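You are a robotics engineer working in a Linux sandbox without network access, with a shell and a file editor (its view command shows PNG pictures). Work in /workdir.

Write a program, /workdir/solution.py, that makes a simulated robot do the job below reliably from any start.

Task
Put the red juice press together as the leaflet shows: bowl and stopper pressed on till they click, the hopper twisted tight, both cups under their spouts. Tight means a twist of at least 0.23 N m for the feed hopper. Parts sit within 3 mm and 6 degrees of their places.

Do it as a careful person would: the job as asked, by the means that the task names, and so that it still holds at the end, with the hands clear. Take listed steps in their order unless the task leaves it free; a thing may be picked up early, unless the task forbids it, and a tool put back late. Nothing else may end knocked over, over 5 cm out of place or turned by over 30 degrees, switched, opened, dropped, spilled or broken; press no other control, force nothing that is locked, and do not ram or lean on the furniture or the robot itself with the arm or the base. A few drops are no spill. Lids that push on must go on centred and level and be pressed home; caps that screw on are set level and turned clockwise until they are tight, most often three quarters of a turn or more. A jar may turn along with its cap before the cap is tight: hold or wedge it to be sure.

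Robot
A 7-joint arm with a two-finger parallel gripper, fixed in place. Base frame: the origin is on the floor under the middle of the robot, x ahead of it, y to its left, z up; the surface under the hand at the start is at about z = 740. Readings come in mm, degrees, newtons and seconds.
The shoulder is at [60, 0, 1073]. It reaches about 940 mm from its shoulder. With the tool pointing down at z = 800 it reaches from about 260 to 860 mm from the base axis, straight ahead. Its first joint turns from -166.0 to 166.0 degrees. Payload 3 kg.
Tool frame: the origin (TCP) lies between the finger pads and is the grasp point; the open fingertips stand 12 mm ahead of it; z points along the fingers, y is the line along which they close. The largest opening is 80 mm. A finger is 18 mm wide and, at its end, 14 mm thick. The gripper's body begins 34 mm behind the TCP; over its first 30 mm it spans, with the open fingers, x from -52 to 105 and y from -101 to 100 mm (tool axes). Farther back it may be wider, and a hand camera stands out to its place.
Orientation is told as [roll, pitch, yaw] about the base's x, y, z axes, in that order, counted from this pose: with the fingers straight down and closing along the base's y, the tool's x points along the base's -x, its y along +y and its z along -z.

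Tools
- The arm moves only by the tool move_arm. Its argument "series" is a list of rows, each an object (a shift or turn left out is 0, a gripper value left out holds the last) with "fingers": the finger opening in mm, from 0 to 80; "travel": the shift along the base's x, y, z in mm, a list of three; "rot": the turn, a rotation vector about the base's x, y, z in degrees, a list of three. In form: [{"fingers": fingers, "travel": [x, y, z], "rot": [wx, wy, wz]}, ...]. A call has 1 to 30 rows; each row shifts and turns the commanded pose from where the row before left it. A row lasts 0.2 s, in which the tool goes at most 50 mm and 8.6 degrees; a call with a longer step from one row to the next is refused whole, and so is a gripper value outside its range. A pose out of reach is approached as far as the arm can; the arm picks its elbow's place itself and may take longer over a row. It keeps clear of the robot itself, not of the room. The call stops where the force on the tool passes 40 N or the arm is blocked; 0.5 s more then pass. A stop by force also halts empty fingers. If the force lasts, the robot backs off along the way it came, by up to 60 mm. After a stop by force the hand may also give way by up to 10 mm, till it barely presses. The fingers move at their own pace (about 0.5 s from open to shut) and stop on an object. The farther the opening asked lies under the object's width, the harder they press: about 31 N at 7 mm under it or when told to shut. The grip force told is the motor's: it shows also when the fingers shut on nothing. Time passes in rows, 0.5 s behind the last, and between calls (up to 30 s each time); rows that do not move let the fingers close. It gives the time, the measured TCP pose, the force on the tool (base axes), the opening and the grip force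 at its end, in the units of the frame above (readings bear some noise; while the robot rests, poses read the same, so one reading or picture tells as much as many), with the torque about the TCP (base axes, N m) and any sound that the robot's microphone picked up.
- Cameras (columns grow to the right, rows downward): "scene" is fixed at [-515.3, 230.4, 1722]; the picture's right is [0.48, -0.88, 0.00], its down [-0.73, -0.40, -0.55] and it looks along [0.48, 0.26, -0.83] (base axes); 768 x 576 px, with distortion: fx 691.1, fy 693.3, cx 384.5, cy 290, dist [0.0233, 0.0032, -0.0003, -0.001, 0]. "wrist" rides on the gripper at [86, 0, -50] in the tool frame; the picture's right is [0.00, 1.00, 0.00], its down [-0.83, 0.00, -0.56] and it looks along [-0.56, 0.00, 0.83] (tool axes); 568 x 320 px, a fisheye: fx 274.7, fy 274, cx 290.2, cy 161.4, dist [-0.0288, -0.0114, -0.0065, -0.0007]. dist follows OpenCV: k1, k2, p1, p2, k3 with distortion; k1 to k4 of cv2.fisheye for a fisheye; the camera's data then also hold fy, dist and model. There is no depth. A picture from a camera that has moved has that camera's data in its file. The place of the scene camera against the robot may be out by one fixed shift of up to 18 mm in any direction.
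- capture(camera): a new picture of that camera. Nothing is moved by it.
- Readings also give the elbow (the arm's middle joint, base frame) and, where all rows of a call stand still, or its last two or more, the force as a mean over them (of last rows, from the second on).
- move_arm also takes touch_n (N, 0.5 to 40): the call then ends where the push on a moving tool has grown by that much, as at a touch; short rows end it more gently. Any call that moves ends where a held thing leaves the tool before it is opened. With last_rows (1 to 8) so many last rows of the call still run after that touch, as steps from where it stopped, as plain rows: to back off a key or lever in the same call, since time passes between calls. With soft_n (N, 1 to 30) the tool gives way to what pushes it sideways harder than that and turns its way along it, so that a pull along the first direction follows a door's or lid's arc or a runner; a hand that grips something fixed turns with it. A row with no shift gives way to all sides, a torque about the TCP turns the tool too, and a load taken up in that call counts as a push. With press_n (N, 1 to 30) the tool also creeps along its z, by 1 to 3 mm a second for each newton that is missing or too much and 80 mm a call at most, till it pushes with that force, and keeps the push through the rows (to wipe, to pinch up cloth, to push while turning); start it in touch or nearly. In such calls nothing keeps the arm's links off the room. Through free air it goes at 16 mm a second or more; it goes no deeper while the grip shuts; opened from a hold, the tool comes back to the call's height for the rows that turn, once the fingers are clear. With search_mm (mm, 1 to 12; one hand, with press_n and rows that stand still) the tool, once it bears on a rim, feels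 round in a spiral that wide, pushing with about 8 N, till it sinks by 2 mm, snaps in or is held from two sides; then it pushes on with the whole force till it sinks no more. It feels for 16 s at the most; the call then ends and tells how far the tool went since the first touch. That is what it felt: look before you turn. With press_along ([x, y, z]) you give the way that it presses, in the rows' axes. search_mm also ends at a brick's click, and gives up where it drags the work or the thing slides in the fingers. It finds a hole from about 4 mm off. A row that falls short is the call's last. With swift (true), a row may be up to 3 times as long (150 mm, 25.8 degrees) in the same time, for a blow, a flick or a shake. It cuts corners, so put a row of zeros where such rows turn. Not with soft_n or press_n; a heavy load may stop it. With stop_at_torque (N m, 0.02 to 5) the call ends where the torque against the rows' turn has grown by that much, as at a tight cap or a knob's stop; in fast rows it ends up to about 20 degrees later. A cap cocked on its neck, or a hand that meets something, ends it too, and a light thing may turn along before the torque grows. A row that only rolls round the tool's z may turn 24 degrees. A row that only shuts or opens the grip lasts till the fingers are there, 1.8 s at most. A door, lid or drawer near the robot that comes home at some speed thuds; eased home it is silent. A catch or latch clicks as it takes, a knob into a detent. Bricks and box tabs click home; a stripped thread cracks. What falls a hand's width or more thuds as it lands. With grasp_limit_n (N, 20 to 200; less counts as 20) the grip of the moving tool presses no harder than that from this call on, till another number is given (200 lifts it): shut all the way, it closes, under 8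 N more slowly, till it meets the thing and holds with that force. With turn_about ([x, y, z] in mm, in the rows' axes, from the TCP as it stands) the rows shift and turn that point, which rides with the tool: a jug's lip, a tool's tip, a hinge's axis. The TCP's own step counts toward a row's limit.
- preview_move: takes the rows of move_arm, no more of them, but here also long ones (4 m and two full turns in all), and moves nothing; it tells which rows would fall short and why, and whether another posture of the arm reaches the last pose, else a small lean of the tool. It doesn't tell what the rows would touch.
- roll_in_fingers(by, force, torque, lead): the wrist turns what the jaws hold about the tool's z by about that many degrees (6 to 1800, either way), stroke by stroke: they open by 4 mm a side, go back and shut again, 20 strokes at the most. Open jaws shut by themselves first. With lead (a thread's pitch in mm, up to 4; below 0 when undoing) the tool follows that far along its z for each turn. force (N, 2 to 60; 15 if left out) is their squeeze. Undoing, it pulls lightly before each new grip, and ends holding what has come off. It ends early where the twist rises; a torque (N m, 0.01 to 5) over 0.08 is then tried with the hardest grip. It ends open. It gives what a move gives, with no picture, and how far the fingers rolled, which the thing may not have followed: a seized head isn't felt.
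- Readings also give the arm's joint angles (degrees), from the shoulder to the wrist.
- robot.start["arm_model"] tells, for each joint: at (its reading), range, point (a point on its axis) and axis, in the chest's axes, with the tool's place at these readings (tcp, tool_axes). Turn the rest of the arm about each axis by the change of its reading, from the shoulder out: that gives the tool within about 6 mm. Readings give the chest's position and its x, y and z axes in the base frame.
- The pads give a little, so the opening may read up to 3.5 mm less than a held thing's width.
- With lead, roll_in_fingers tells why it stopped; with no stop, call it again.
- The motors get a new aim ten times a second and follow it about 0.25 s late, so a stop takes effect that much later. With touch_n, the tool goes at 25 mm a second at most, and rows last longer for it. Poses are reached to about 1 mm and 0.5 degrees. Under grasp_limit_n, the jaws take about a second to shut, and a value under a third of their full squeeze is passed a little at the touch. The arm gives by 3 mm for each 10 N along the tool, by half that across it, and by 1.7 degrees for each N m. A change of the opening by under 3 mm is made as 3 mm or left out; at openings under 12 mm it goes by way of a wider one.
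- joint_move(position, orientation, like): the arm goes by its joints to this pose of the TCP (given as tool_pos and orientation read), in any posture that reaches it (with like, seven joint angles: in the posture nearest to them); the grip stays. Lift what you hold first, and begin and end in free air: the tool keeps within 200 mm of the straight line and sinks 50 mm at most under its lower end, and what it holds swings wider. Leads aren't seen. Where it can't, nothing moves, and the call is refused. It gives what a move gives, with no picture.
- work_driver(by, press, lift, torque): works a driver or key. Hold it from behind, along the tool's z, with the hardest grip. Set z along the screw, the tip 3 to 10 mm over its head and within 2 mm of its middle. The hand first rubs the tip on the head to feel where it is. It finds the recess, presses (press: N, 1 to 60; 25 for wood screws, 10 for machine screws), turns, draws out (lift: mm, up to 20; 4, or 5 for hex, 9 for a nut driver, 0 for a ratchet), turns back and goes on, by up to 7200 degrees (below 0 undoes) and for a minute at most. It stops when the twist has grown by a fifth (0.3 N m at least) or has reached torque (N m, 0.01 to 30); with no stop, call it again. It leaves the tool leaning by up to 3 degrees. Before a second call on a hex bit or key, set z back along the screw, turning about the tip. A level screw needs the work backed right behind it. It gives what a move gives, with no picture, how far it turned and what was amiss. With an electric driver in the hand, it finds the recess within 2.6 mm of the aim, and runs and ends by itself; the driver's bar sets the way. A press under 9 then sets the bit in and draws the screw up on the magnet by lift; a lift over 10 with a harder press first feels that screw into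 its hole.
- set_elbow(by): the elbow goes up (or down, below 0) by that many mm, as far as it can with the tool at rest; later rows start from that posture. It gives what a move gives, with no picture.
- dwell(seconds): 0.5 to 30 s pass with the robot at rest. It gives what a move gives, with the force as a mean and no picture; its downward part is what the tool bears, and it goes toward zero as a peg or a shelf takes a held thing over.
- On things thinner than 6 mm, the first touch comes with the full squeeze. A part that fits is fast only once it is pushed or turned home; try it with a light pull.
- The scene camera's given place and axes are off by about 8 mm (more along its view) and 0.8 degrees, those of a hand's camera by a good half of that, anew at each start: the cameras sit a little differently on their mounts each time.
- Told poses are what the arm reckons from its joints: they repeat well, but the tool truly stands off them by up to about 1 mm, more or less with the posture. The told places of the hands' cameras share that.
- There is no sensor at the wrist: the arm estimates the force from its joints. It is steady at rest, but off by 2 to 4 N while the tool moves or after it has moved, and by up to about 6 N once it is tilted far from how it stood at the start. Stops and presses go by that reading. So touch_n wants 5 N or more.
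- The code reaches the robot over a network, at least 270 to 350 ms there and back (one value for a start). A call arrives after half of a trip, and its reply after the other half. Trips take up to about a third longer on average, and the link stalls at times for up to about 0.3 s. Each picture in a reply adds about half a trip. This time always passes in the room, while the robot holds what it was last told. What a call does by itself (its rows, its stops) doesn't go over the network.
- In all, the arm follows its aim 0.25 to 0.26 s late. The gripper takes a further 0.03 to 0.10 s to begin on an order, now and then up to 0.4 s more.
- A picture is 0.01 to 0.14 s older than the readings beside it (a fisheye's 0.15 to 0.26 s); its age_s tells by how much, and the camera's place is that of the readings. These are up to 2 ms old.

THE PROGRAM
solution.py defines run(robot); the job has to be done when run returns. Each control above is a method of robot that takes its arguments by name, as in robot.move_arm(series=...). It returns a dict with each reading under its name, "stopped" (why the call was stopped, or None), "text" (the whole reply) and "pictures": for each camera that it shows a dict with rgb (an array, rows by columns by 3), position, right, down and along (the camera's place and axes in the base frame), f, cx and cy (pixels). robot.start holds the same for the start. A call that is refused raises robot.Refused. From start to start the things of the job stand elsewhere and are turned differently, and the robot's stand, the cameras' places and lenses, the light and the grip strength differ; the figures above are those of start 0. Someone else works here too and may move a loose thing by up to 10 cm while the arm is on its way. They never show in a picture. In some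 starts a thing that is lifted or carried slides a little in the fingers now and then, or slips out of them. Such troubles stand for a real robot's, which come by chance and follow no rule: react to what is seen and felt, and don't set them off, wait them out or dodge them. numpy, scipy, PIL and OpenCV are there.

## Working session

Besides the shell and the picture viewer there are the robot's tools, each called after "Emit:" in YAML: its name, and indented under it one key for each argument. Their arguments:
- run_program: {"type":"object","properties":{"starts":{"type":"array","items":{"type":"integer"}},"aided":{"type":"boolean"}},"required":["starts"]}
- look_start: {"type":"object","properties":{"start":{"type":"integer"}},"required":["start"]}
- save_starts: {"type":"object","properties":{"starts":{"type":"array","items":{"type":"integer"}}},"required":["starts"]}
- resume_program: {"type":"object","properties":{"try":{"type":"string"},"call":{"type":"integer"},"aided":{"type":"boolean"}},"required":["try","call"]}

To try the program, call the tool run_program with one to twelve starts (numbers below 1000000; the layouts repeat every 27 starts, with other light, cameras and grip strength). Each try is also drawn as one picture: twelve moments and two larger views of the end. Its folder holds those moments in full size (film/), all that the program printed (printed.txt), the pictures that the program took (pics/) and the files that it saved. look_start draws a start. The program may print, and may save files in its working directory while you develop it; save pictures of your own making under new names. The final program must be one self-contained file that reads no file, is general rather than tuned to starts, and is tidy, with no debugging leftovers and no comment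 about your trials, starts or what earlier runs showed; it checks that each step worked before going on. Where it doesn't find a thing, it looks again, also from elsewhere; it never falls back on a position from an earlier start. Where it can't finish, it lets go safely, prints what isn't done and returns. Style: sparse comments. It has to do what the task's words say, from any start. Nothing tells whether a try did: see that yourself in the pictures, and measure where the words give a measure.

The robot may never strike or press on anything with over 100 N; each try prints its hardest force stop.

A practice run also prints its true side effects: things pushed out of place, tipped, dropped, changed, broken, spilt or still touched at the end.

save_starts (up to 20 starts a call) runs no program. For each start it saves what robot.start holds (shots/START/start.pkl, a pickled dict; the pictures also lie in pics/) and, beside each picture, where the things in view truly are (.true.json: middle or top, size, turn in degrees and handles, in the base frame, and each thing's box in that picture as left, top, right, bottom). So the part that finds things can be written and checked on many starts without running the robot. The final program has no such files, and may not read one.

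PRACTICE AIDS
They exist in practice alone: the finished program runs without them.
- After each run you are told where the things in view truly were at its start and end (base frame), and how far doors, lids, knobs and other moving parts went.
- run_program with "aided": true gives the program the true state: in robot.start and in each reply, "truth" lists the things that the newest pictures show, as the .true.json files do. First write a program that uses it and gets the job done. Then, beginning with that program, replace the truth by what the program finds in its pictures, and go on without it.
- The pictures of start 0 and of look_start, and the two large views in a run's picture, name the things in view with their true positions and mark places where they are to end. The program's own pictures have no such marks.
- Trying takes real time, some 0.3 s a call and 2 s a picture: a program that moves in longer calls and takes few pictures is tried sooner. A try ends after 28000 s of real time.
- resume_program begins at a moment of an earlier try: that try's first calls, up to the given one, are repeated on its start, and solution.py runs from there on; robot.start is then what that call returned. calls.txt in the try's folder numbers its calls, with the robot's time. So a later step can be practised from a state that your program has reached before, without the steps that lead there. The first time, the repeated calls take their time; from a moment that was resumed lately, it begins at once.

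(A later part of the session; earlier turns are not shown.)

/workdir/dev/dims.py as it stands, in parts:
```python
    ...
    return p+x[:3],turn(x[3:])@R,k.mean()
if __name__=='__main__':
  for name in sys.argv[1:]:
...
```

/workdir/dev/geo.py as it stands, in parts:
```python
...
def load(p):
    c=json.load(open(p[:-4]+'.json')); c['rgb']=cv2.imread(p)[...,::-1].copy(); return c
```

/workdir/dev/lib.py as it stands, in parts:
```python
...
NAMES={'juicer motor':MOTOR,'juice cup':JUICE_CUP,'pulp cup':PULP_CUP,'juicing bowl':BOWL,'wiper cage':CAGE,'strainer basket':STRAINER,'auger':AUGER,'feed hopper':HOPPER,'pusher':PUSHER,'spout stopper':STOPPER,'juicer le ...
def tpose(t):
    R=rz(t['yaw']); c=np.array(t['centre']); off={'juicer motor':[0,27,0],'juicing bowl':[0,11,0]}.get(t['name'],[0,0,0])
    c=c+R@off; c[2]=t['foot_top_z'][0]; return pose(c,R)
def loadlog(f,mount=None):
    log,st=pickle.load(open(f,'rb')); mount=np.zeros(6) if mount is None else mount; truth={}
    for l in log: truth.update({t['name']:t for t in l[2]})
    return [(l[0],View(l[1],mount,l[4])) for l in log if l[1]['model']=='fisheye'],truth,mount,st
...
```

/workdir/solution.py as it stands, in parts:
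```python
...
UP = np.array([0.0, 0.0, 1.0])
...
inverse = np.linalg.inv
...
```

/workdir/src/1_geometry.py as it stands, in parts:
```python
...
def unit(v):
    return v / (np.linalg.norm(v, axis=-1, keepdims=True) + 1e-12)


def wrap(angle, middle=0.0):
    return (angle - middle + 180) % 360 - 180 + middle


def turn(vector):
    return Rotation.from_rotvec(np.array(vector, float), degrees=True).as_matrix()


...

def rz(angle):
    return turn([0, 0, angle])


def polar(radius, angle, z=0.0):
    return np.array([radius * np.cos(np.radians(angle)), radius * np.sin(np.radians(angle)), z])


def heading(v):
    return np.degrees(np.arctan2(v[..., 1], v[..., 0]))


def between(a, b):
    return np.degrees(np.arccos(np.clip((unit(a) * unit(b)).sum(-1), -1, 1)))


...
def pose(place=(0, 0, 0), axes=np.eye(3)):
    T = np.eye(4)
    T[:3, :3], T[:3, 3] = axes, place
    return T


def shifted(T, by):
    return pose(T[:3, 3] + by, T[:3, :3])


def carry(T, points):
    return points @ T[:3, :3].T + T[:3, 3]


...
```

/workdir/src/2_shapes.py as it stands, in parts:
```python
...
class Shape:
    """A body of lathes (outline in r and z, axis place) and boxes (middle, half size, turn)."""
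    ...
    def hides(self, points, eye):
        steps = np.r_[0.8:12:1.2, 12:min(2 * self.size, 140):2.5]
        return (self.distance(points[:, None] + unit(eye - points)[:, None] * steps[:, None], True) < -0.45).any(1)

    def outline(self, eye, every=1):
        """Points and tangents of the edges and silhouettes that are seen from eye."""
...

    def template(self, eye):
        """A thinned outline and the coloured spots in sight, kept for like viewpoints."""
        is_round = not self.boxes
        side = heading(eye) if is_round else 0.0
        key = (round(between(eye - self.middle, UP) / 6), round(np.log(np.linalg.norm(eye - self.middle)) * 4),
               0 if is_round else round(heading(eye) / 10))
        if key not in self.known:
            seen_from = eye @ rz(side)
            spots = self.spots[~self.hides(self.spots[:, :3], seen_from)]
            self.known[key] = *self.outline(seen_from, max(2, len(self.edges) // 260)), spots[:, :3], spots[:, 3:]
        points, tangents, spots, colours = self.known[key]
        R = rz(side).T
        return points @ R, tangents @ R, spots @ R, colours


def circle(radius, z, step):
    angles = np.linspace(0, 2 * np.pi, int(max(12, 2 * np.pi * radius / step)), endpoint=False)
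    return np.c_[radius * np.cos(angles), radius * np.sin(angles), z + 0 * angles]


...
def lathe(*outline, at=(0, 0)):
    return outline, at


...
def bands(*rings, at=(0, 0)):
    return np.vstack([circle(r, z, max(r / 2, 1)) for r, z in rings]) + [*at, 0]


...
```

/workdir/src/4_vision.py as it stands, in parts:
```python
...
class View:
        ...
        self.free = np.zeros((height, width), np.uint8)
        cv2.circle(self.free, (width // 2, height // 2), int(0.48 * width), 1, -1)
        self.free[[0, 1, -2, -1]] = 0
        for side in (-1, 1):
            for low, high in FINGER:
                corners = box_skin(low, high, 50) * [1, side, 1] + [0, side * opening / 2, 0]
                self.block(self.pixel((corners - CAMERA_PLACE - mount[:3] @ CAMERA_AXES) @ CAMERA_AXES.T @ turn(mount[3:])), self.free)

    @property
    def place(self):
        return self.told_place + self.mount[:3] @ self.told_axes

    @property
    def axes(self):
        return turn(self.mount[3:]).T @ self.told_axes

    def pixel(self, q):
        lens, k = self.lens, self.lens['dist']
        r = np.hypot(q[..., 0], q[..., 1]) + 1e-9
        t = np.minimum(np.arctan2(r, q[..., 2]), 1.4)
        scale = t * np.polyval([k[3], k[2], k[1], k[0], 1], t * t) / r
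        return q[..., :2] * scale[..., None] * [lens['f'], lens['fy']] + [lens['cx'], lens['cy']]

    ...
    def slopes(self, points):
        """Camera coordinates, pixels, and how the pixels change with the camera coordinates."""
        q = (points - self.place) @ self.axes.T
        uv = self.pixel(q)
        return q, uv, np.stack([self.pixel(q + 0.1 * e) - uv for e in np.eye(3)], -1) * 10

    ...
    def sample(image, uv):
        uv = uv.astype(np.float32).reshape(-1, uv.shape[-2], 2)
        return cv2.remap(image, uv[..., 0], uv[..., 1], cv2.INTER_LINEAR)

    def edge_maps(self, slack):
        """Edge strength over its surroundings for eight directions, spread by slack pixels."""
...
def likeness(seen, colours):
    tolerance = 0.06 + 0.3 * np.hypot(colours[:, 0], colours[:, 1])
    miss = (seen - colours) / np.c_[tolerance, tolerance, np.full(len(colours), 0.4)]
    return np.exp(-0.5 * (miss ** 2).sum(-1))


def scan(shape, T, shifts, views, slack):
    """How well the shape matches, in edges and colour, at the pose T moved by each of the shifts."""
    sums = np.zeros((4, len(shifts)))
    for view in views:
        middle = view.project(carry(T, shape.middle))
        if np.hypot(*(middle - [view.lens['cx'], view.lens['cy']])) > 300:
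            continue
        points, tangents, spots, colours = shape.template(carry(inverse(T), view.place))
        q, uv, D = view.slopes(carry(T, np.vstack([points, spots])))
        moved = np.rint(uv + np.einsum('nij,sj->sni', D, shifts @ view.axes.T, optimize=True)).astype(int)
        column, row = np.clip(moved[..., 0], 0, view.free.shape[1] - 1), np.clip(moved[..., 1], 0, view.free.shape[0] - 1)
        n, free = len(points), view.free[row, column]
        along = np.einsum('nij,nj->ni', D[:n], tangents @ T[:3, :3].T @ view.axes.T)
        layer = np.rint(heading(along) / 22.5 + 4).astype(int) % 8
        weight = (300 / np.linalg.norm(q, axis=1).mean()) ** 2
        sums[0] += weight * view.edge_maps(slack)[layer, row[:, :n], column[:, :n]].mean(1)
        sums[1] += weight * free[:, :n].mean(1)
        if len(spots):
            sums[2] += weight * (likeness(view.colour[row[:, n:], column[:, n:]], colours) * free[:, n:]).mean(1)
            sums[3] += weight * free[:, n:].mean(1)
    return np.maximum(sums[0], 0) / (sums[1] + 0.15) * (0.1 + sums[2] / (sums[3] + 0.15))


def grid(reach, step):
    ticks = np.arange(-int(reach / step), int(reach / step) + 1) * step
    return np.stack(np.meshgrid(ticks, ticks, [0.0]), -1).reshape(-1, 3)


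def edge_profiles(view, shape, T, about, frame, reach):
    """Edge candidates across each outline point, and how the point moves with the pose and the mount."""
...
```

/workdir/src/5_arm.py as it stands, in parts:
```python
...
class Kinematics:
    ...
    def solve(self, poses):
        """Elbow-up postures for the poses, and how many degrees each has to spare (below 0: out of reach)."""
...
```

View /workdir/dev/a.png

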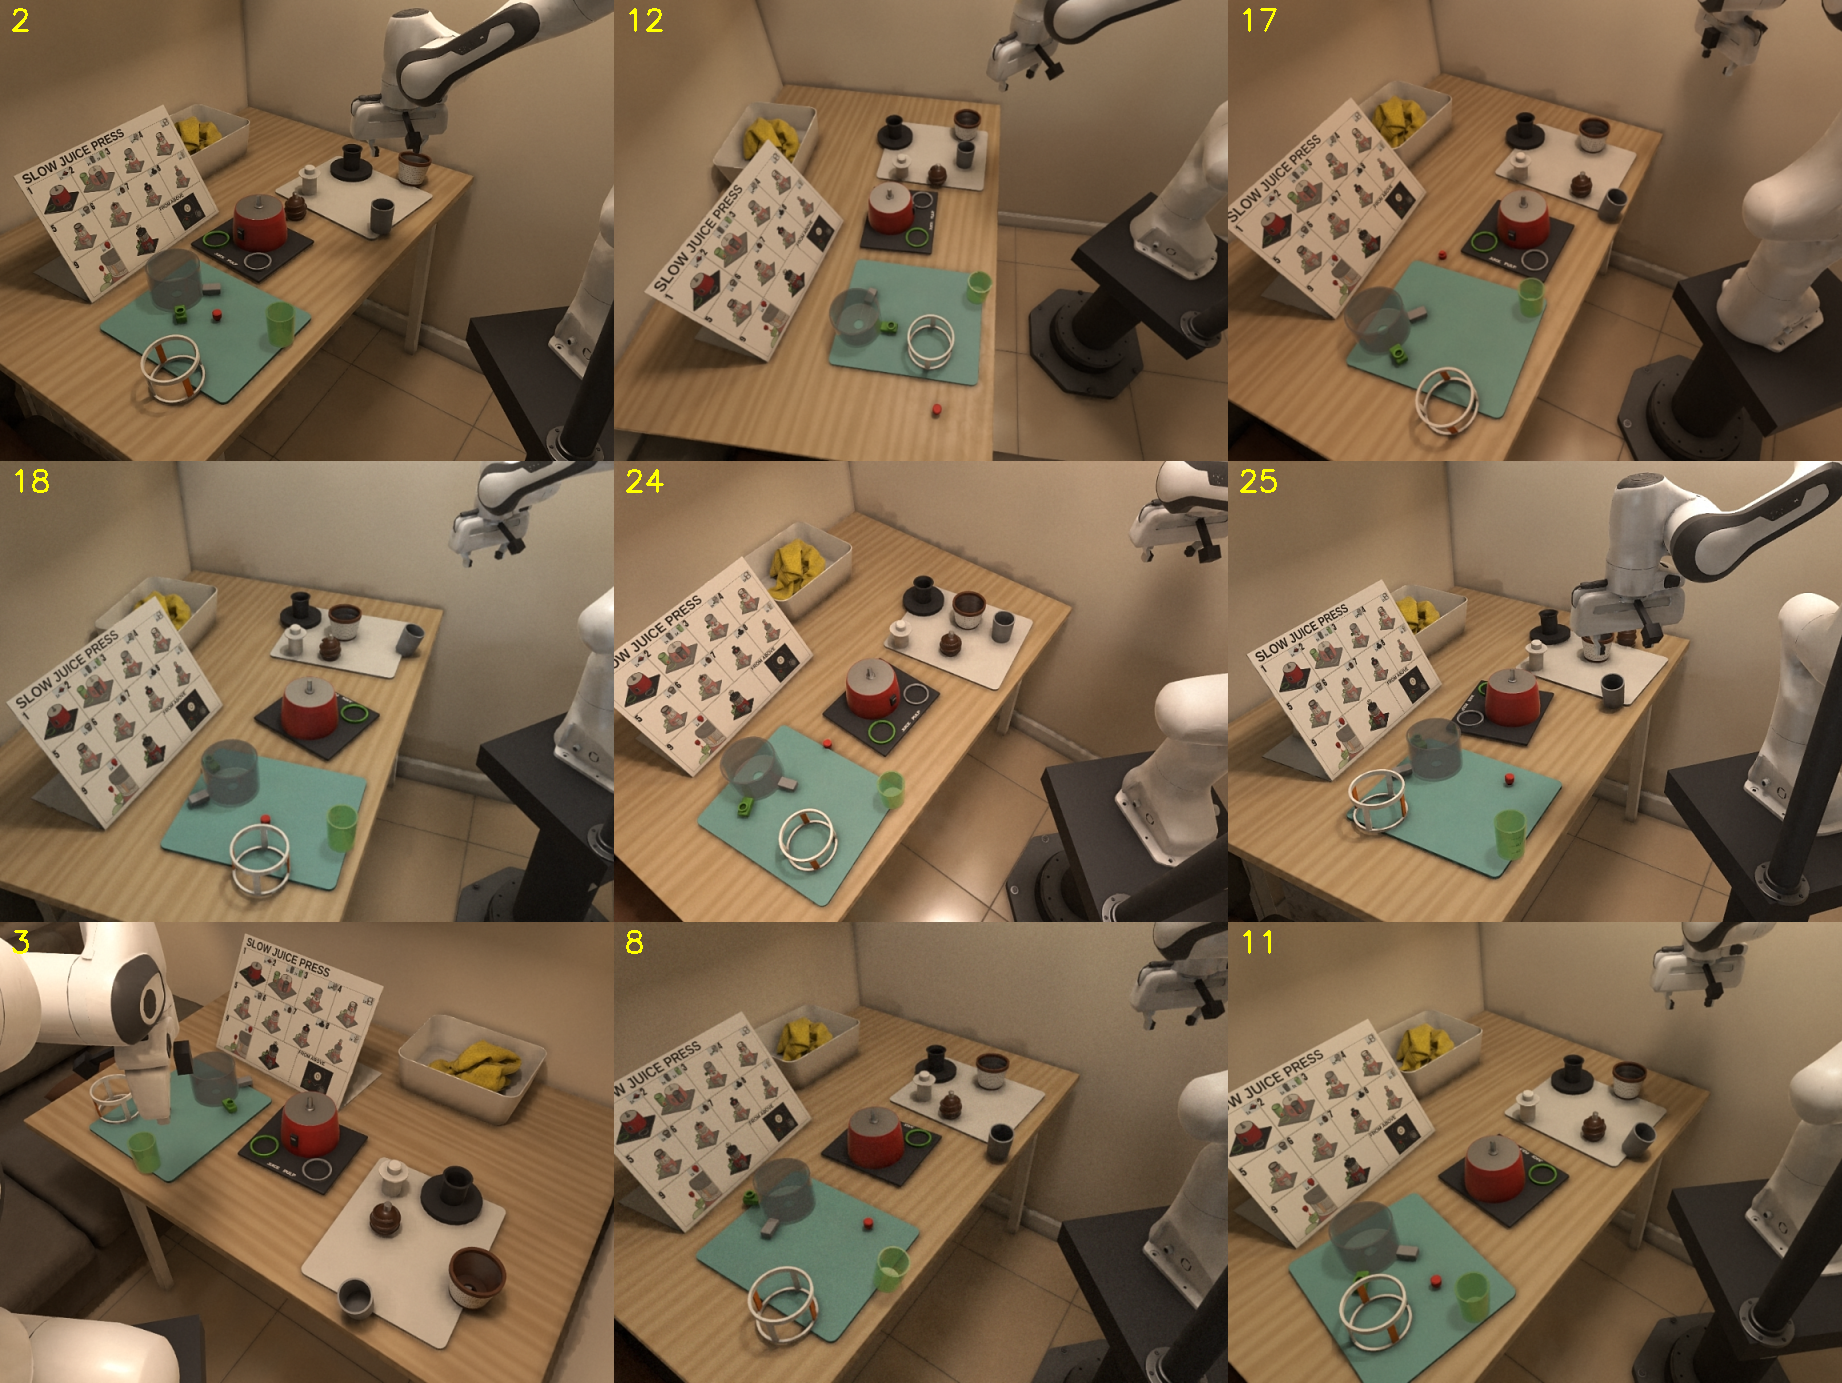

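```bash
cd /workdir; python - <<'E'
exec(open('dev/lib.py').read())
import json
def onz(c,uv,z):
    K=np.array([[c['f'],0,c['cx']],[0,c['fy'],c['cy']],[0,0,1.]])
    n=cv2.undistortPoints(np.array(uv,float).reshape(-1,1,2),K,np.array(c['dist'])).reshape(-1,2)
    v=np.c_[n,np.ones(len(n))]@np.array([c['right'],c['down'],c['along']]); o=np.array(c['position']); return (o+v*((z-o[2])/v[:,2])[:,None])
E_={2:((247,107),(473,177),0,0),12:((783,85),(1000,105),1,0),17:((1443,74),(1663,132),2,0),18:((190,570),(443,609),0,1),24:((856,512),(1072,608),1,1),25:((1420,572),(1690,640),2,1),8:((866,1003),(1080,1076),1,2),11:((1486,1008),(1711,1097),2,2)}
for s,(a,b,i,j) in E_.items():
    c=pickle.load(open(f'shots/{s}/start.pkl','rb'))['pictures']['scene']
    p=onz(c,(np.array([a,b])-[614*i,461*j])/.8,740); d=unit(p[1]-p[0]); n=np.cross(d,UP)
    t=json.load(open(f'shots/{s}/pics/000_scene.true.json'))['things']
    print(s,heading(n).round(),'shoulder',((np.array([60,0,0])-p[0])@n).round(),((np.array([60,0,0])-p[1])@d).round(),{x['name'][:4]+x['name'][-1]:(int((x['centre']-p[0])@n),int((x['centre']-p[1])@d)) for x in t})
for f in sorted(glob.glob('runs/01[56]*/log.pkl')):
    V,truth,mount,st=loadlog(f); L=truth['juicer leaflet']; m=tpose(truth['juicer motor'])
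    print(f[5:16],L['centre'],L['yaw'],L['tilt'],'motor in leaflet',carry(inverse(tpose(L)),m[:3,3]),'shoulder',carry(inverse(tpose(L)),np.array([60,0,740.])), 'bowl',carry(inverse(tpose(L)),tpose(truth['juicing bowl'])[:3,3]))
E
```

```text
2 135.0 shoulder 461.0 445.0 {'juicr': (608, -310), 'juicp': (823, -61), 'pulpp': (375, -88), 'wipee': (1022, -152), 'strat': (115, -136), 'auger': (444, -302), 'pushr': (338, -332), 'juicl': (849, -311), 'feedr': (174, -300), 'spour': (856, -200), 'whitd': (269, -232)}
12 136.0 shoulder 549.0 484.0 {'juicr': (595, -244), 'juicp': (813, -17), 'pulpp': (347, -76), 'wipee': (959, -118), 'strat': (207, -80), 'auger': (434, -154), 'pushr': (425, -267), 'juicl': (920, -284), 'feedr': (256, -317), 'spour': (1090, -89), 'whitd': (310, -175)}
17 45.0 shoulder 581.0 360.0 {'juicr': (608, -196), 'juicp': (779, -81), 'pulpp': (428, -16), 'wipee': (1041, -121), 'strat': (180, -161), 'auger': (384, -119), 'pushr': (401, -293), 'juicl': (962, -325), 'feedr': (230, -363), 'spour': (738, -337)}
18 136.0 shoulder 462.0 363.0 {'juicr': (560, -238), 'juicp': (895, -88), 'pulpp': (226, -83), 'wipee': (1000, -207), 'strat': (201, -268), 'auger': (313, -278), 'pushr': (321, -371), 'juicl': (829, -349), 'feedr': (154, -413), 'spour': (900, -237), 'whitd': (217, -266)}
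24 135.0 shoulder 440.0 396.0 {'juicr': (603, -240), 'juicp': (784, -67), 'pulpp': (235, -112), 'wipee': (961, -136), 'strat': (240, -219), 'auger': (357, -199), 'pushr': (416, -320), 'juicl': (922, -329), 'feedr': (247, -367), 'spour': (769, -269)}
25 132.0 shoulder 482.0 373.0 {'juicr': (579, -268), 'juicp': (943, -9), 'pulpp': (409, -54), 'wipee': (995, -272), 'strat': (222, -189), 'auger': (91, -155), 'pushr': (359, -302), 'juicl': (827, -286), 'feedr': (177, -366), 'spour': (793, -108)}
8 133.0 shoulder 489.0 419.0 {'juicr': (619, -251), 'juicp': (903, 9), 'pulpp': (478, -11), 'wipee': (1059, -89), 'strat': (234, -177), 'auger': (419, -189), 'pushr': (401, -286), 'juicl': (897, -287), 'feedr': (274, -339), 'spour': (832, -106)}
11 133.0 shoulder 277.0 299.0 {'juicr': (580, -234), 'juicp': (858, -52), 'pulpp': (317, -45), 'wipee': (975, -158), 'strat': (123, -188), 'auger': (333, -158), 'pushr': (381, -327), 'juicl': (897, -282), 'feedr': (176, -334), 'spour': (867, -139), 'whitd': (260, -228)}
015_start27 [-114.0, 779.0, 873.0] -4.0 0 motor in leaflet [ 196.98 -250.87    0.  ] shoulder [ 227.92 -764.96    0.  ] bowl [-226.77 -211.76    8.  ]
015_start29 [558.0, 921.0, 873.0] -43.0 0 motor in leaflet [ 173.68 -255.59    0.  ] shoulder [  263.91 -1013.21     0.  ] bowl [ -93.88 -231.23    8.  ]
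016_start28 [487.0, 772.0, 873.0] -47.0 0 motor in leaflet [ 204.47 -263.27    0.  ] shoulder [ 273.39 -838.79    0.  ] bowl [-172.02 -239.7     8.  ]
016_start30 [441.0, 903.0, 873.0] -49.0 0 motor in leaflet [ 217.52 -211.52    0.  ] shoulder [ 431.54 -879.97    0.  ] bowl [ -65.05 -233.37    8.  ]
016_start31 [903.0, -454.0, 873.0] -142.0 0 motor in leaflet [ 254.86 -242.14    0.  ] shoulder [ 384.78 -876.76    0.  ] bowl [ -58.98 -266.37    8.  ]
016_start32 [891.0, 387.0, 873.0] -96.0 0 motor in leaflet [ 231.17 -242.2     0.  ] shoulder [ 471.74 -786.      0.  ] bowl [  -3.57 -249.2     8.  ]
016_start33 [442.0, 892.0, 873.0] -45.0 0 motor in leaflet [ 247.49 -289.78    0.  ] shoulder [ 360.62 -900.85    0.  ] bowl [-106.95 -247.62    8.  ]
016_start34 [-219.0, 836.0, 873.0] 0.0 0 motor in leaflet [ 257.29 -254.2     0.  ] shoulder [ 279. -836.    0.] bowl [-128.58 -197.6     8.  ]
016_start35 [498.0, 920.0, 873.0] -37.0 0 motor in leaflet [ 169.35 -313.94    0.  ] shoulder [ 203.87 -998.34    0.  ] bowl [ -61.26 -235.29    8.  ]
016_start37 [478.0, 916.0, 873.0] -49.0 0 motor in leaflet [ 222.39 -291.28    0.  ] shoulder [ 417.08 -916.42    0.  ] bowl [ -43.84 -273.88    8.  ]
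016_start38 [333.0, 942.0, 873.0] -39.0 0 motor in leaflet [ 133.36 -327.34    0.  ] shoulder [ 380.66 -903.88    0.  ] bowl [-144.24 -227.06    8.  ]
016_start42 [364.0, 926.0, 873.0] -53.0 0 motor in leaflet [ 270.52 -234.62    0.  ] shoulder [ 556.58 -800.07    0.  ] bowl [   3.12 -234.27    8.  ]
016_start43 [491.0, 803.0, 873.0] -41.0 0 motor in leaflet [ 174.29 -301.97    0.  ] shoulder [ 201.54 -888.79    0.  ] bowl [-171.1  -226.41    8.  ]
016_start44 [868.0, -505.0, 873.0] -127.0 0 motor in leaflet [ 155.69 -397.      0.  ] shoulder [  82.96 -949.21    0.  ] bowl [-206.06 -208.71    8.  ]
```

```bash
cd /workdir; python - <<'E'
import re
s=open('src/2_shapes.py').read()
s=s.replace("""            spots = self.spots[~self.hides(self.spots[:, :3], seen_from)]
            self.known[key] = *self.outline(seen_from, max(2, len(self.edges) // 260)), spots[:, :3], spots[:, 3:]
        points, tangents, spots, colours = self.known[key]
        R = rz(side).T
        return points @ R, tangents @ R, spots @ R, colours
""","""            spots = self.spots[~self.hides(self.spots[:, :3], seen_from)]
            self.known[key] = *self.outline(seen_from, max(2, len(self.edges) // 200)), spots[:, :3], spots[:, 3:]
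        points, tangents, spots, colours = (a[::thinning] for a in self.known[key])
        R = rz(side).T
        return points @ R, tangents @ R, spots @ R, colours

    def resting(self, tilt, towards, yaw=0.0):
        \"\"\"The pose with its middle over the origin and its lowest point at zero height.\"\"\"
        R = turn(polar(tilt, towards + 90)) @ rz(yaw)
        return pose(-(R @ self.middle) * [1, 1, 0] - UP * (self.skin @ R[2]).min(), R)
""").replace("def template(self, eye):","def template(self, eye, thinning):")
open('src/2_shapes.py','w').write(s)
s=open('src/1_geometry.py').read()
s=s.replace("""def rz(angle):
    return turn([0, 0, angle])
""","""def rz(angle):
    cosine, sine = np.cos(np.radians(angle)), np.sin(np.radians(angle))
    return np.array([[cosine, -sine, 0], [sine, cosine, 0], [0, 0, 1]])
""")
open('src/1_geometry.py','w').write(s)
s=open('src/4_vision.py').read()
a=s.index('def scan('); b=s.index('def grid(')
s=s[:a]+'''def scan(shape, T, shifts, views, slack, most=5):
    """How well the shape matches, in edges and colour, at the pose T moved by each of the shifts."""
    sums, middle = np.zeros((4, len(shifts))), carry(T, shape.middle)
    for view in nearest_views(views, middle, most):
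        points, tangents, spots, colours = shape.template(carry(inverse(T), view.place), 1 + (slack > 2))
        q, uv, D = view.slopes(carry(T, np.vstack([points, spots, shape.middle])))
        slide = np.float32(shifts @ view.axes.T)
        moved = np.float32(uv - uv[-1])[:-1] + (slide @ np.float32(D - D[-1])[:-1].reshape(-1, 3).T).reshape(len(shifts), -1, 2)
        moved = np.int32(moved + np.float32(view.pixel(q[-1] + slide) + 0.5)[:, None])
        height, width = view.free.shape
        cell = np.clip(moved[..., 1], 0, height - 1) * width + np.clip(moved[..., 0], 0, width - 1)
        n, free, weight = len(points), view.free.take(cell), 300 / np.linalg.norm(q[-1])
        along = np.einsum('nij,nj->ni', D[:n], tangents @ T[:3, :3].T @ view.axes.T)
        layer = np.int32(np.rint(heading(along) / 22.5 + 4)) % 8
        sums[0] += weight * view.edge_maps(slack).take(cell[:, :n] + layer * height * width).mean(1)
        sums[1] += weight * free[:, :n].mean(1)
        if len(spots):
            sums[2] += weight * (likeness(view.colour.reshape(-1, 3).take(cell[:, n:], 0), colours) * free[:, n:]).mean(1)
            sums[3] += weight * free[:, n:].mean(1)
    return np.maximum(sums[0], 0) / (sums[1] + 0.3) * (0.1 + sums[2] / (sums[3] + 0.3))


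def nearest_views(views, point, most):
    costs = []
    for view in views:
        q = view.axes @ (point - view.place)
        off = np.abs(view.pixel(q) - [view.lens['cx'], view.lens['cy']]) / [290, 185]
        costs.append(np.linalg.norm(q) * (1 + off.max() ** 4) if off.max() < 1 else np.inf)
    return [views[i] for i in np.argsort(costs)[:most] if np.isfinite(costs[i])]


'''+s[b:]
s=s.replace("""    miss = (seen - colours) / np.c_[tolerance, tolerance, np.full(len(colours), 0.4)]
    return np.exp(-0.5 * (miss ** 2).sum(-1))""","""    miss = (seen - np.float32(colours)) / np.float32(np.c_[tolerance, tolerance, np.full(len(colours), 0.4)])
    return np.exp(-0.5 * np.einsum('...i,...i->...', miss, miss))""")
s=s.replace("""    @property
    def axes(self):
        return turn(self.mount[3:]).T @ self.told_axes
""","""    @property
    def axes(self):
        return cv2.Rodrigues(np.radians(self.mount[3:]))[0].T @ self.told_axes
""")
open('src/4_vision.py','w').write(s)
E
cat > dev/t3.py <<'E'
exec(open('/workdir/dev/lib.py').read())
M=pickle.load(open('dev/mounts.pkl','rb'))
DRUM=Shape([lathe((11.5, 0), (55.5, 0), (55.5, 82), (52.3, 82), (52.3, 4), (11.5, 4))],paint=[(SMOKE,bands((55.5,45),(55.5,70)))],clear=True)
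def peaks(S,P,n,apart):
    S=S.copy(); o=[]
    for _ in range(n):
        k=S.argmax(); o.append((S[k],P[k])); S[np.linalg.norm(P-P[k],axis=1)<apart]=-1
    return o
for f in sorted(glob.glob('runs/01[56]*/log.pkl')):
    V,truth,mount,st=loadlog(f,M[f][0]); av=[v for t,v in V]; Tm=M[f][1]; t0=time.time()
    tiles=grid(700,160)+Tm[:3,3]; r=np.linalg.norm(tiles[:,:2]-[60,0],axis=1); tiles=tiles[(r>220)&(r<1000)&(np.linalg.norm(tiles-Tm[:3,3],axis=1)<720)]
    G=grid(80,8); o=[]
    for n,sh in NAMES.items():
        if sh in(MOTOR,LEAFLET): continue
        c0=np.array(truth[n]['centre'])+(rz(truth[n]['yaw'])@[0,11,0] if sh is BOWL else 0); sh=DRUM if sh is BOWL else sh
        S=np.concatenate([scan(sh,pose(c*[1,1,0]+[0,0,745]),G,av,3) for c in tiles]); P=np.vstack([c+G for c in tiles])
        pk=peaks(S,P,12,35); d=[np.linalg.norm((p-c0)[:2]) for s,p in pk]; k=[i for i in range(12) if d[i]<25]
        o.append(f"{n[:3]}{n[-1]} "+(f"#{k[0]} {pk[k[0]][0]:.2f}/{max(s for (s,p),dd in zip(pk,d) if dd>=25):.2f}" if k else 'MISS')+(f"t{truth[n]['tilt']}" if truth[n]['tilt']>1 else ''))
    print(f[14:16],' '.join(o),len(tiles),round(time.time()-t0))
E
python dev/t3.py
```

```text
27 juip #0 0.29/0.08 pulp #0 0.28/0.15 juil #0 0.15/0.07 wipe #0 0.18/0.14 strt #0 0.28/0.07 augr #0 0.28/0.12 feer #0 0.32/0.14t8 pusr #0 0.32/0.14 spor #0 0.19/0.07 49 3
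29 juip #0 0.30/0.07 pulp #0 0.27/0.13 juil #0 0.22/0.06 wipe #1 0.14/0.15t8 strt #0 0.21/0.09t9 augr #0 0.22/0.10 feer #0 0.33/0.10 pusr #0 0.27/0.18 spor #0 0.41/0.08 41 3
28 juip #0 0.31/0.08 pulp #0 0.22/0.13 juil #0 0.21/0.08 wipe #0 0.21/0.13 strt #0 0.25/0.08 augr #0 0.23/0.12 feer #0 0.22/0.08t7 pusr #0 0.27/0.17 spor #0 0.23/0.11 47 3
30 juip #0 0.27/0.07 pulp #0 0.21/0.10t20 juil #0 0.28/0.06 wipe #0 0.18/0.11 strt #0 0.23/0.09 augr #0 0.26/0.12 feer #0 0.22/0.06 pusr #0 0.24/0.11 spor #0 0.35/0.07 42 3
31 juip #0 0.30/0.07 pulp #0 0.25/0.11 juil #0 0.22/0.07 wipe #0 0.28/0.13 strt #0 0.26/0.08 augr #0 0.24/0.13 feer #0 0.25/0.09t7 pusr #0 0.27/0.18 spor #0 0.40/0.07 45 3
32 juip #0 0.29/0.08 pulp #0 0.25/0.13t16 juil #0 0.18/0.07 wipe #0 0.21/0.16 strt #0 0.21/0.09 augr #0 0.24/0.13 feer #0 0.31/0.09 pusr #0 0.29/0.15 spor #0 0.32/0.09 47 3
33 juip #0 0.32/0.07 pulp #0 0.28/0.13 juil #0 0.21/0.06 wipe #0 0.20/0.16 strt #0 0.26/0.08 augr #0 0.25/0.12 feer #0 0.30/0.11t5 pusr #0 0.30/0.17 spor #0 0.33/0.09 45 3
34 juip #0 0.27/0.08 pulp #0 0.26/0.13 juil #0 0.16/0.06 wipe #0 0.22/0.14 strt #0 0.23/0.08t9 augr #0 0.29/0.10 feer #0 0.30/0.11 pusr #0 0.29/0.16 spor #0 0.42/0.10 47 3
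35 juip #0 0.20/0.09t16 pulp #0 0.24/0.15t11 juil #0 0.19/0.06 wipe #0 0.21/0.19 strt #0 0.26/0.07 augr #0 0.26/0.13 feer #0 0.33/0.12 pusr #0 0.33/0.15 spor #0 0.39/0.09 43 3
37 juip #0 0.33/0.08 pulp #0 0.18/0.15t16 juil #0 0.23/0.06 wipe #0 0.20/0.14 strt #0 0.27/0.09 augr #0 0.21/0.11 feer #0 0.25/0.11t5 pusr #0 0.26/0.12 spor #0 0.27/0.08 43 3
38 juip #0 0.34/0.07 pulp #0 0.14/0.13t20 juil #0 0.20/0.09 wipe #0 0.13/0.11 strt #0 0.19/0.09 augr #0 0.24/0.10 feer #0 0.22/0.11 pusr #0 0.19/0.13 spor #0 0.38/0.08 44 3
42 juip #0 0.35/0.08 pulp #0 0.26/0.15 juil #0 0.23/0.08 wipe #0 0.22/0.15 strt #0 0.18/0.07t9 augr #0 0.22/0.11 feer #0 0.33/0.10 pusr #0 0.36/0.15 spor #0 0.37/0.09 46 3
43 juip #0 0.19/0.08t14 pulp #0 0.27/0.17t14 juil #0 0.20/0.08 wipe #0 0.18/0.17 strt #0 0.26/0.08 augr #0 0.24/0.12 feer #0 0.30/0.10t6 pusr #0 0.28/0.16 spor #0 0.36/0.09 46 3
44 juip #0 0.28/0.06 pulp #0 0.21/0.19t14 juil #0 0.18/0.08 wipe #0 0.18/0.13t8 strt #0 0.25/0.09 augr #0 0.25/0.10 feer #0 0.27/0.12 pusr #0 0.21/0.14 spor #0 0.21/0.09t180 49 3
```

```bash
cd /workdir; cat > dev/t4.py <<'E'
exec(open('/workdir/dev/lib.py').read())
M=pickle.load(open('dev/mounts.pkl','rb'))
DRUM=Shape([lathe((11.5, 0), (55.5, 0), (55.5, 82), (52.3, 82), (52.3, 4), (11.5, 4))],paint=[(SMOKE,bands((55.5,45),(55.5,70)))],clear=True)
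def best_of(shape,poses,G,views,slack):
    S=np.array([scan(shape,T,G,views,slack) for T in poses]); i,k=np.unravel_index(S.argmax(),S.shape)
    return S[i,k],shifted(poses[i],G[k])
rng=np.random.default_rng(0)
for f in sorted(glob.glob('runs/01[56]*/log.pkl')):
    V,truth,mount,st=loadlog(f,M[f][0]); av=[v for t,v in V]; Tm=M[f][1]; t0=time.time()
    o=[]
    for n,sh in NAMES.items():
        if sh in(MOTOR,LEAFLET): continue
        c0=np.array(truth[n]['centre'])+(rz(truth[n]['yaw'])@[0,11,0] if sh is BOWL else 0); ro=DRUM if sh is BOWL else sh
        c=c0*[1,1,0]+[*rng.uniform(-4,4,2),0]
        s,T=best_of(ro,[shifted(ro.resting(0,0),c+UP*745)],grid(24,8),av,3); c=T[:3,3]*[1,1,0]
        H=[shifted(ro.resting(0,0),c+UP*z) for z in (740,748)]+[shifted(ro.resting(t,h),c+UP*740) for t in (8,17) for h in range(0,360,45)]
        if sh is STOPPER: H+=[shifted(ro.resting(180,0),c+UP*z) for z in (740,748)]
        s,T=best_of(ro,H,grid(12,3),av,2)
        if sh is BOWL: s,T=best_of(sh,[T@pose(axes=rz(y)) for y in range(0,360,10)],grid(3,3),av,2)
        T,q=fit(sh,T,nearest_views(av,T[:3,3],6),[3,3,2,4,4,5*(sh is BOWL)],(6,3))
        s=scan(sh,T,grid(0,1),av,2)[0]
        e=carry(T,sh.middle)-c0
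        o.append(f"{n[:3]}{n[-1]} {s:.2f} q{q:.2f} {np.hypot(*e[:2]):.1f},{e[2]:.1f} t{between(T[:3,2],UP):.0f}/{truth[n]['tilt']}"+(f" y{wrap(heading(T[:3,0])-truth[n]['yaw']):.1f}" if sh is BOWL else ''))
    print(f[14:16],'|'.join(o),round(time.time()-t0))
E
python dev/t4.py
```

```text
27 juip 0.30 q0.44 1.2,-0.5 t0/0|pulp 0.34 q0.75 1.6,-2.4 t1/0|juil 0.28 q0.44 1.5,-1.6 t1/0 y0.4|wipe 0.24 q0.62 1.3,-1.5 t0/0|strt 0.37 q0.69 1.8,-2.6 t0/0|augr 0.33 q0.49 1.5,-1.9 t3/0|feer 0.40 q0.69 2.2,-3.0 t8/8|pusr 0.36 q0.49 1.4,-1.1 t0/0|spor 0.26 q0.66 1.0,-3.9 t2/0 3
29 juip 0.35 q0.42 1.3,0.5 t0/0|pulp 0.31 q0.57 0.9,-1.9 t1/0|juil 0.26 q0.43 0.5,-0.3 t0/0 y-0.0|wipe 0.27 q0.52 1.1,1.2 t7/8|strt 0.32 q0.67 1.4,-1.5 t10/9|augr 0.26 q0.38 2.0,-0.0 t3/0|feer 0.37 q0.62 0.9,-1.2 t0/0|pusr 0.33 q0.47 0.8,-0.2 t0/0|spor 0.47 q0.61 0.5,-2.2 t4/0 3
28 juip 0.35 q0.47 2.4,-1.7 t1/0|pulp 0.28 q0.66 0.7,-2.9 t0/0|juil 0.34 q0.44 3.0,-2.7 t0/0 y0.5|wipe 0.29 q0.65 2.5,-1.9 t0/0|strt 0.34 q0.70 0.8,-4.4 t0/0|augr 0.28 q0.48 3.7,-4.7 t4/0|feer 0.30 q0.68 0.8,-5.1 t7/7|pusr 0.36 q0.57 2.0,-2.3 t0/0|spor 0.34 q0.71 1.8,-3.0 t7/0 3
30 juip 0.32 q0.44 0.2,-0.6 t0/0|pulp 0.26 q0.54 0.7,-1.7 t22/20|juil 0.37 q0.45 1.0,-0.7 t0/0 y0.4|wipe 0.21 q0.57 1.0,-0.6 t1/0|strt 0.29 q0.62 1.5,-3.7 t1/0|augr 0.33 q0.45 1.6,-1.3 t2/0|feer 0.26 q0.62 0.9,-1.6 t0/0|pusr 0.28 q0.51 1.1,0.1 t1/0|spor 0.40 q0.59 1.6,-3.5 t5/0 3
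31 juip 0.35 q0.41 0.4,-2.1 t1/0|pulp 0.29 q0.62 1.2,-0.6 t0/0|juil 0.23 q0.39 0.6,-2.4 t0/0 y-0.7|wipe 0.30 q0.56 0.9,-2.2 t1/0|strt 0.34 q0.62 1.2,-3.4 t0/0|augr 0.32 q0.45 2.9,-2.3 t4/0|feer 0.31 q0.61 0.9,-4.4 t7/7|pusr 0.30 q0.44 0.9,-1.2 t0/0|spor 0.43 q0.59 2.8,-5.6 t15/0 3
32 juip 0.37 q0.46 0.9,-2.1 t0/0|pulp 0.38 q0.59 1.3,-1.6 t15/16|juil 0.26 q0.46 1.8,-1.7 t0/0 y-0.6|wipe 0.26 q0.63 0.9,-2.5 t1/0|strt 0.27 q0.66 1.3,-1.7 t0/0|augr 0.29 q0.44 1.5,-1.2 t3/0|feer 0.36 q0.72 1.1,-1.2 t0/0|pusr 0.34 q0.51 0.6,-0.9 t0/0|spor 0.41 q0.67 0.4,-4.4 t6/0 3
33 juip 0.37 q0.46 1.3,-3.3 t1/0|pulp 0.31 q0.66 0.9,-3.3 t1/0|juil 0.33 q0.43 0.9,-3.5 t0/0 y-0.4|wipe 0.29 q0.61 1.3,-3.2 t1/0|strt 0.37 q0.69 1.1,-3.9 t0/0|augr 0.35 q0.49 1.3,-4.1 t1/0|feer 0.38 q0.65 0.8,-4.3 t6/5|pusr 0.34 q0.46 0.7,-2.3 t1/0|spor 0.46 q0.64 1.7,-5.0 t6/0 3
34 juip 0.34 q0.42 0.6,-2.6 t1/0|pulp 0.34 q0.63 1.1,-2.0 t0/0|juil 0.30 q0.41 1.9,-2.2 t1/0 y0.1|wipe 0.29 q0.60 1.2,-2.4 t1/0|strt 0.34 q0.66 1.0,-4.3 t10/9|augr 0.32 q0.52 0.6,-3.0 t1/0|feer 0.39 q0.69 0.9,-4.0 t0/0|pusr 0.30 q0.43 0.9,-1.0 t0/0|spor 0.49 q0.65 0.8,-4.9 t10/0 3
35 juip 0.34 q0.43 1.9,-0.2 t16/16|pulp 0.34 q0.59 0.7,-3.1 t11/11|juil 0.17 q0.42 1.7,-1.8 t0/0 y-0.4|wipe 0.31 q0.62 1.4,-1.4 t0/0|strt 0.34 q0.71 0.6,-3.4 t0/0|augr 0.32 q0.48 2.2,-3.4 t2/0|feer 0.38 q0.65 1.1,-3.3 t0/0|pusr 0.37 q0.53 0.6,-1.8 t1/0|spor 0.48 q0.64 2.7,-3.3 t11/0 3
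37 juip 0.36 q0.46 0.4,-2.0 t1/0|pulp 0.30 q0.60 1.1,-3.3 t15/16|juil 0.34 q0.45 0.3,-2.3 t0/0 y-0.6|wipe 0.26 q0.58 0.8,-1.8 t1/0|strt 0.33 q0.66 0.7,-2.6 t0/0|augr 0.31 q0.48 0.9,-2.2 t0/0|feer 0.31 q0.61 1.0,-2.8 t6/5|pusr 0.32 q0.49 0.7,-1.1 t1/0|spor 0.40 q0.63 1.2,-1.4 t11/0 3
38 juip 0.35 q0.48 1.5,-1.7 t1/0|pulp 0.28 q0.62 0.5,-0.3 t21/20|juil 0.22 q0.47 1.1,-0.3 t0/0 y-0.3|wipe 0.14 q0.68 1.3,-1.7 t0/0|strt 0.27 q0.71 1.1,-1.3 t1/0|augr 0.30 q0.53 0.7,-2.4 t2/0|feer 0.27 q0.74 0.9,-0.5 t0/0|pusr 0.22 q0.52 1.2,0.0 t0/0|spor 0.46 q0.70 1.8,-2.5 t4/0 3
42 juip 0.41 q0.50 1.2,-1.8 t1/0|pulp 0.33 q0.58 1.0,-1.2 t1/0|juil 0.38 q0.49 0.4,-1.0 t1/0 y0.3|wipe 0.32 q0.63 0.8,-1.8 t1/0|strt 0.28 q0.70 1.6,-1.7 t10/9|augr 0.31 q0.50 0.3,-2.3 t1/0|feer 0.39 q0.71 0.2,-1.9 t0/0|pusr 0.41 q0.52 0.4,-0.7 t0/0|spor 0.47 q0.70 0.6,-4.0 t4/0 3
43 juip 0.29 q0.45 0.4,-1.6 t14/14|pulp 0.36 q0.68 1.1,-3.1 t14/14|juil 0.16 q0.44 1.0,-2.6 t0/0 y-0.2|wipe 0.29 q0.70 0.7,-2.0 t0/0|strt 0.36 q0.74 0.8,-1.6 t0/0|augr 0.32 q0.50 0.9,-1.3 t2/0|feer 0.36 q0.71 0.6,-1.7 t6/6|pusr 0.35 q0.56 1.0,-1.3 t0/0|spor 0.48 q0.66 0.8,-4.7 t8/0 3
44 juip 0.32 q0.42 0.2,-0.5 t0/0|pulp 0.37 q0.67 0.5,-1.0 t13/14|juil 0.30 q0.45 0.6,-1.5 t1/0 y1.0|wipe 0.30 q0.57 0.4,-0.5 t8/8|strt 0.34 q0.68 0.7,-1.9 t0/0|augr 0.29 q0.48 0.9,-2.3 t2/0|feer 0.31 q0.70 2.0,-3.3 t1/0|pusr 0.26 q0.51 0.9,-0.4 t1/0|spor 0.42 q0.52 0.3,-4.4 t1/180 3
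```

```bash
cd /workdir; cat > dev/t5.py <<'E'
exec(open('/workdir/dev/lib.py').read())
M=pickle.load(open('dev/mounts.pkl','rb'))
def bundle(items,views,mount,spreads,mspread,reaches=(4,3,3,3),extra=False):
    items=[list(i) for i in items]; n=len(items); sp=np.r_[np.concatenate(spreads),mspread,[0.02 if extra else 1e-6, 5 if extra else 1e-5]]+1e-6; total=np.zeros(len(sp))
    for reach in reaches:
        Js,W,S=[],[],[]
        for i,(sh,T) in enumerate(items):
            for v in views:
                p=edge_profiles(v,sh,T,T[:3,3],np.eye(3),reach)
                if p is None: continue
                J=np.zeros((len(p[0]),len(sp))); J[:,6*i:6*i+6]=p[0][:,:6]; J[:,6*n:6*n+6]=p[0][:,6:]; J[:,-1]=p[0][:,2]
                pts,tg=sh.outline(carry(inverse(T),v.place)); q,uv,D=v.slopes(carry(T,pts)); nr=unit(np.einsum('nij,nj->ni',D,tg@T[:3,:3].T@v.axes.T)[:,::-1]*[1,-1]); seen=v.sample(v.free,uv)[0]>0
                J[:,-2]=((uv-[v.lens['cx'],v.lens['cy']])*nr).sum(1)[seen]
                Js.append(J);W.append(p[1]);S.append(p[2])
        J,where,strength=np.vstack(Js),np.vstack(W),np.vstack(S); x=np.zeros(len(sp))
        for width in (2,1.5,1.2,1,1,.9,.8,.8,.8,.8):
            weights=strength*np.exp(-0.5*((where-(J@x)[:,None])/width)**2); best=np.arange(len(J)),weights.argmax(1); w,prior=weights[best],4/sp**2
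            x=np.linalg.solve(J.T@(J*w[:,None])+np.diag(prior),J.T@(w*where[best])-prior*total)
        total+=x; mount+=x[6*n:6*n+6]
        for i,it in enumerate(items): it[1]=pose(it[1][:3,3]+x[6*i:6*i+3]+UP*x[-1],turn(x[6*i+3:6*i+6])@it[1][:3,:3])
        for v in views: v.lens['f']*=1+x[-2]; v.lens['fy']*=1+x[-2]
    return [i[1] for i in items],total[-2:],w.mean()
if __name__=='__main__':
  out={}
  for f in sorted(glob.glob('runs/01[56]*/log.pkl')):
    V,truth,mount,st=loadlog(f,M[f][0].copy()); av=[v for t,v in V]; m0=mount.copy()
    items=[(sh,tpose(truth[n])) for n,sh in NAMES.items() if truth[n]['tilt']==0 and sh is not LEAFLET]
    sp=[[.3,.3,.01,0,0,.3*(sh in(MOTOR,BOWL))] for sh,T in items]
    _,e,q=bundle(items,av,mount,sp,[9,9,9,1,1,1]); m1=mount.copy(); out[f]=m1
    _,e,q2=bundle(items,av,mount,sp,[9,9,9,1,1,1],extra=True)
    print(f[14:16],m0,'|',m1-m0,round(q,3),'|',mount-m0,'f%',round(e[0]*100,2),'dz',round(e[1],2),round(q2,3))
  pickle.dump(out,open('dev/mounts_true.pkl','wb'))
E
python dev/t5.py
```

```text
27 [-3.25  4.02 -0.96  0.58 -0.2  -0.03] | [-0.12  0.04 -1.2  -0.11  0.04 -0.04] 0.615 | [-0.07 -0.34 -0.14 -0.11  0.03 -0.04] f% -0.07 dz -0.86 0.616
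29 [-1.67 -5.91 -0.4   0.51 -0.46  0.13] | [ 0.05 -0.23  0.02 -0.05 -0.02 -0.01] 0.546 | [ 0.03 -0.44  0.82 -0.04 -0.02 -0.01] f% -0.08 dz -0.56 0.546
28 [1.43 1.2  7.13 0.47 0.35 0.04] | [ 0.3   0.54 -2.16 -0.1  -0.06  0.02] 0.589 | [ 0.25 -0.09 -0.63 -0.09 -0.05  0.01] f% -0.04 dz -1.54 0.591
30 [-2.19  0.08 -3.14  0.6   0.21  0.26] | [ 0.09  0.17 -0.43 -0.01 -0.02 -0.01] 0.564 | [ 0.09  0.03 -0.07 -0.01 -0.02 -0.01] f% -0.01 dz -0.37 0.565
31 [ 2.62  2.58  4.18  0.01  0.06 -0.05] | [ 0.25  0.61 -1.85 -0.05 -0.05 -0.04] 0.545 | [ 0.25 -0.06 -0.51 -0.05 -0.05 -0.04] f% 0.01 dz -1.58 0.548
32 [-2.29  4.93  1.64  0.3   0.37  0.3 ] | [-0.13  0.24 -1.28 -0.08  0.02  0.02] 0.591 | [-0.12 -0.07 -0.64 -0.08  0.02  0.01] f% 0.01 dz -0.74 0.592
33 [-0.24 -0.05 -2.65  0.36 -0.19 -0.47] | [ 0.16  0.7  -2.52 -0.11 -0.02 -0.01] 0.59 | [ 0.19 -0.19 -0.72 -0.08 -0.03 -0.01] f% 0.08 dz -2.37 0.595
34 [ 1.01  3.62  6.44  0.16 -0.12  0.32] | [-0.23  0.02 -1.42 -0.14  0.05  0.03] 0.588 | [-0.22 -0.48  0.25 -0.13  0.05  0.03] f% -0.17 dz -1.22 0.592
35 [ 2.9  -0.76 -4.23 -0.14 -0.01 -0.27] | [ 0.07  0.2  -1.7  -0.13 -0.01 -0.02] 0.59 | [ 0.07 -0.32 -0.49 -0.12 -0.01 -0.02] f% 0.0 dz -1.35 0.592
37 [ -1.25   3.03 -11.72   0.09   0.32   0.23] | [ 0.14  0.55 -1.53 -0.05 -0.03 -0.01] 0.59 | [ 0.17  0.02 -0.73 -0.03 -0.03 -0.01] f% 0.12 dz -1.52 0.593
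38 [-0.69  2.6  -1.88 -0.45  0.09 -0.01] | [ 0.4  -0.6  -0.3  -0.13 -0.07 -0.06] 0.625 | [ 0.37 -0.3  -0.46 -0.13 -0.07 -0.06] f% -0.1 dz 0.72 0.626
42 [-2.54  2.16 -4.17  0.22 -0.18  0.48] | [ 0.   -0.01 -0.9  -0.09 -0.01  0.02] 0.614 | [ 0.01 -0.18 -0.29 -0.08 -0.01  0.02] f% -0.06 dz -0.4 0.615
43 [-3.25 -2.68 -1.78  0.31  0.11  0.25] | [ 0.05  0.65 -1.48 -0.03 -0.01 -0.02] 0.635 | [ 0.16 -0.02 -1.13 -0.03 -0.03 -0.03] f% 0.23 dz -1.56 0.639
44 [ 4.13 -3.73  2.01 -0.13  0.05  0.66] | [-0.11 -0.38 -0.55 -0.13  0.02 -0.02] 0.594 | [-0.11 -0.9   0.59 -0.12  0.02 -0.02] f% 0.02 dz -1.44 0.596
```

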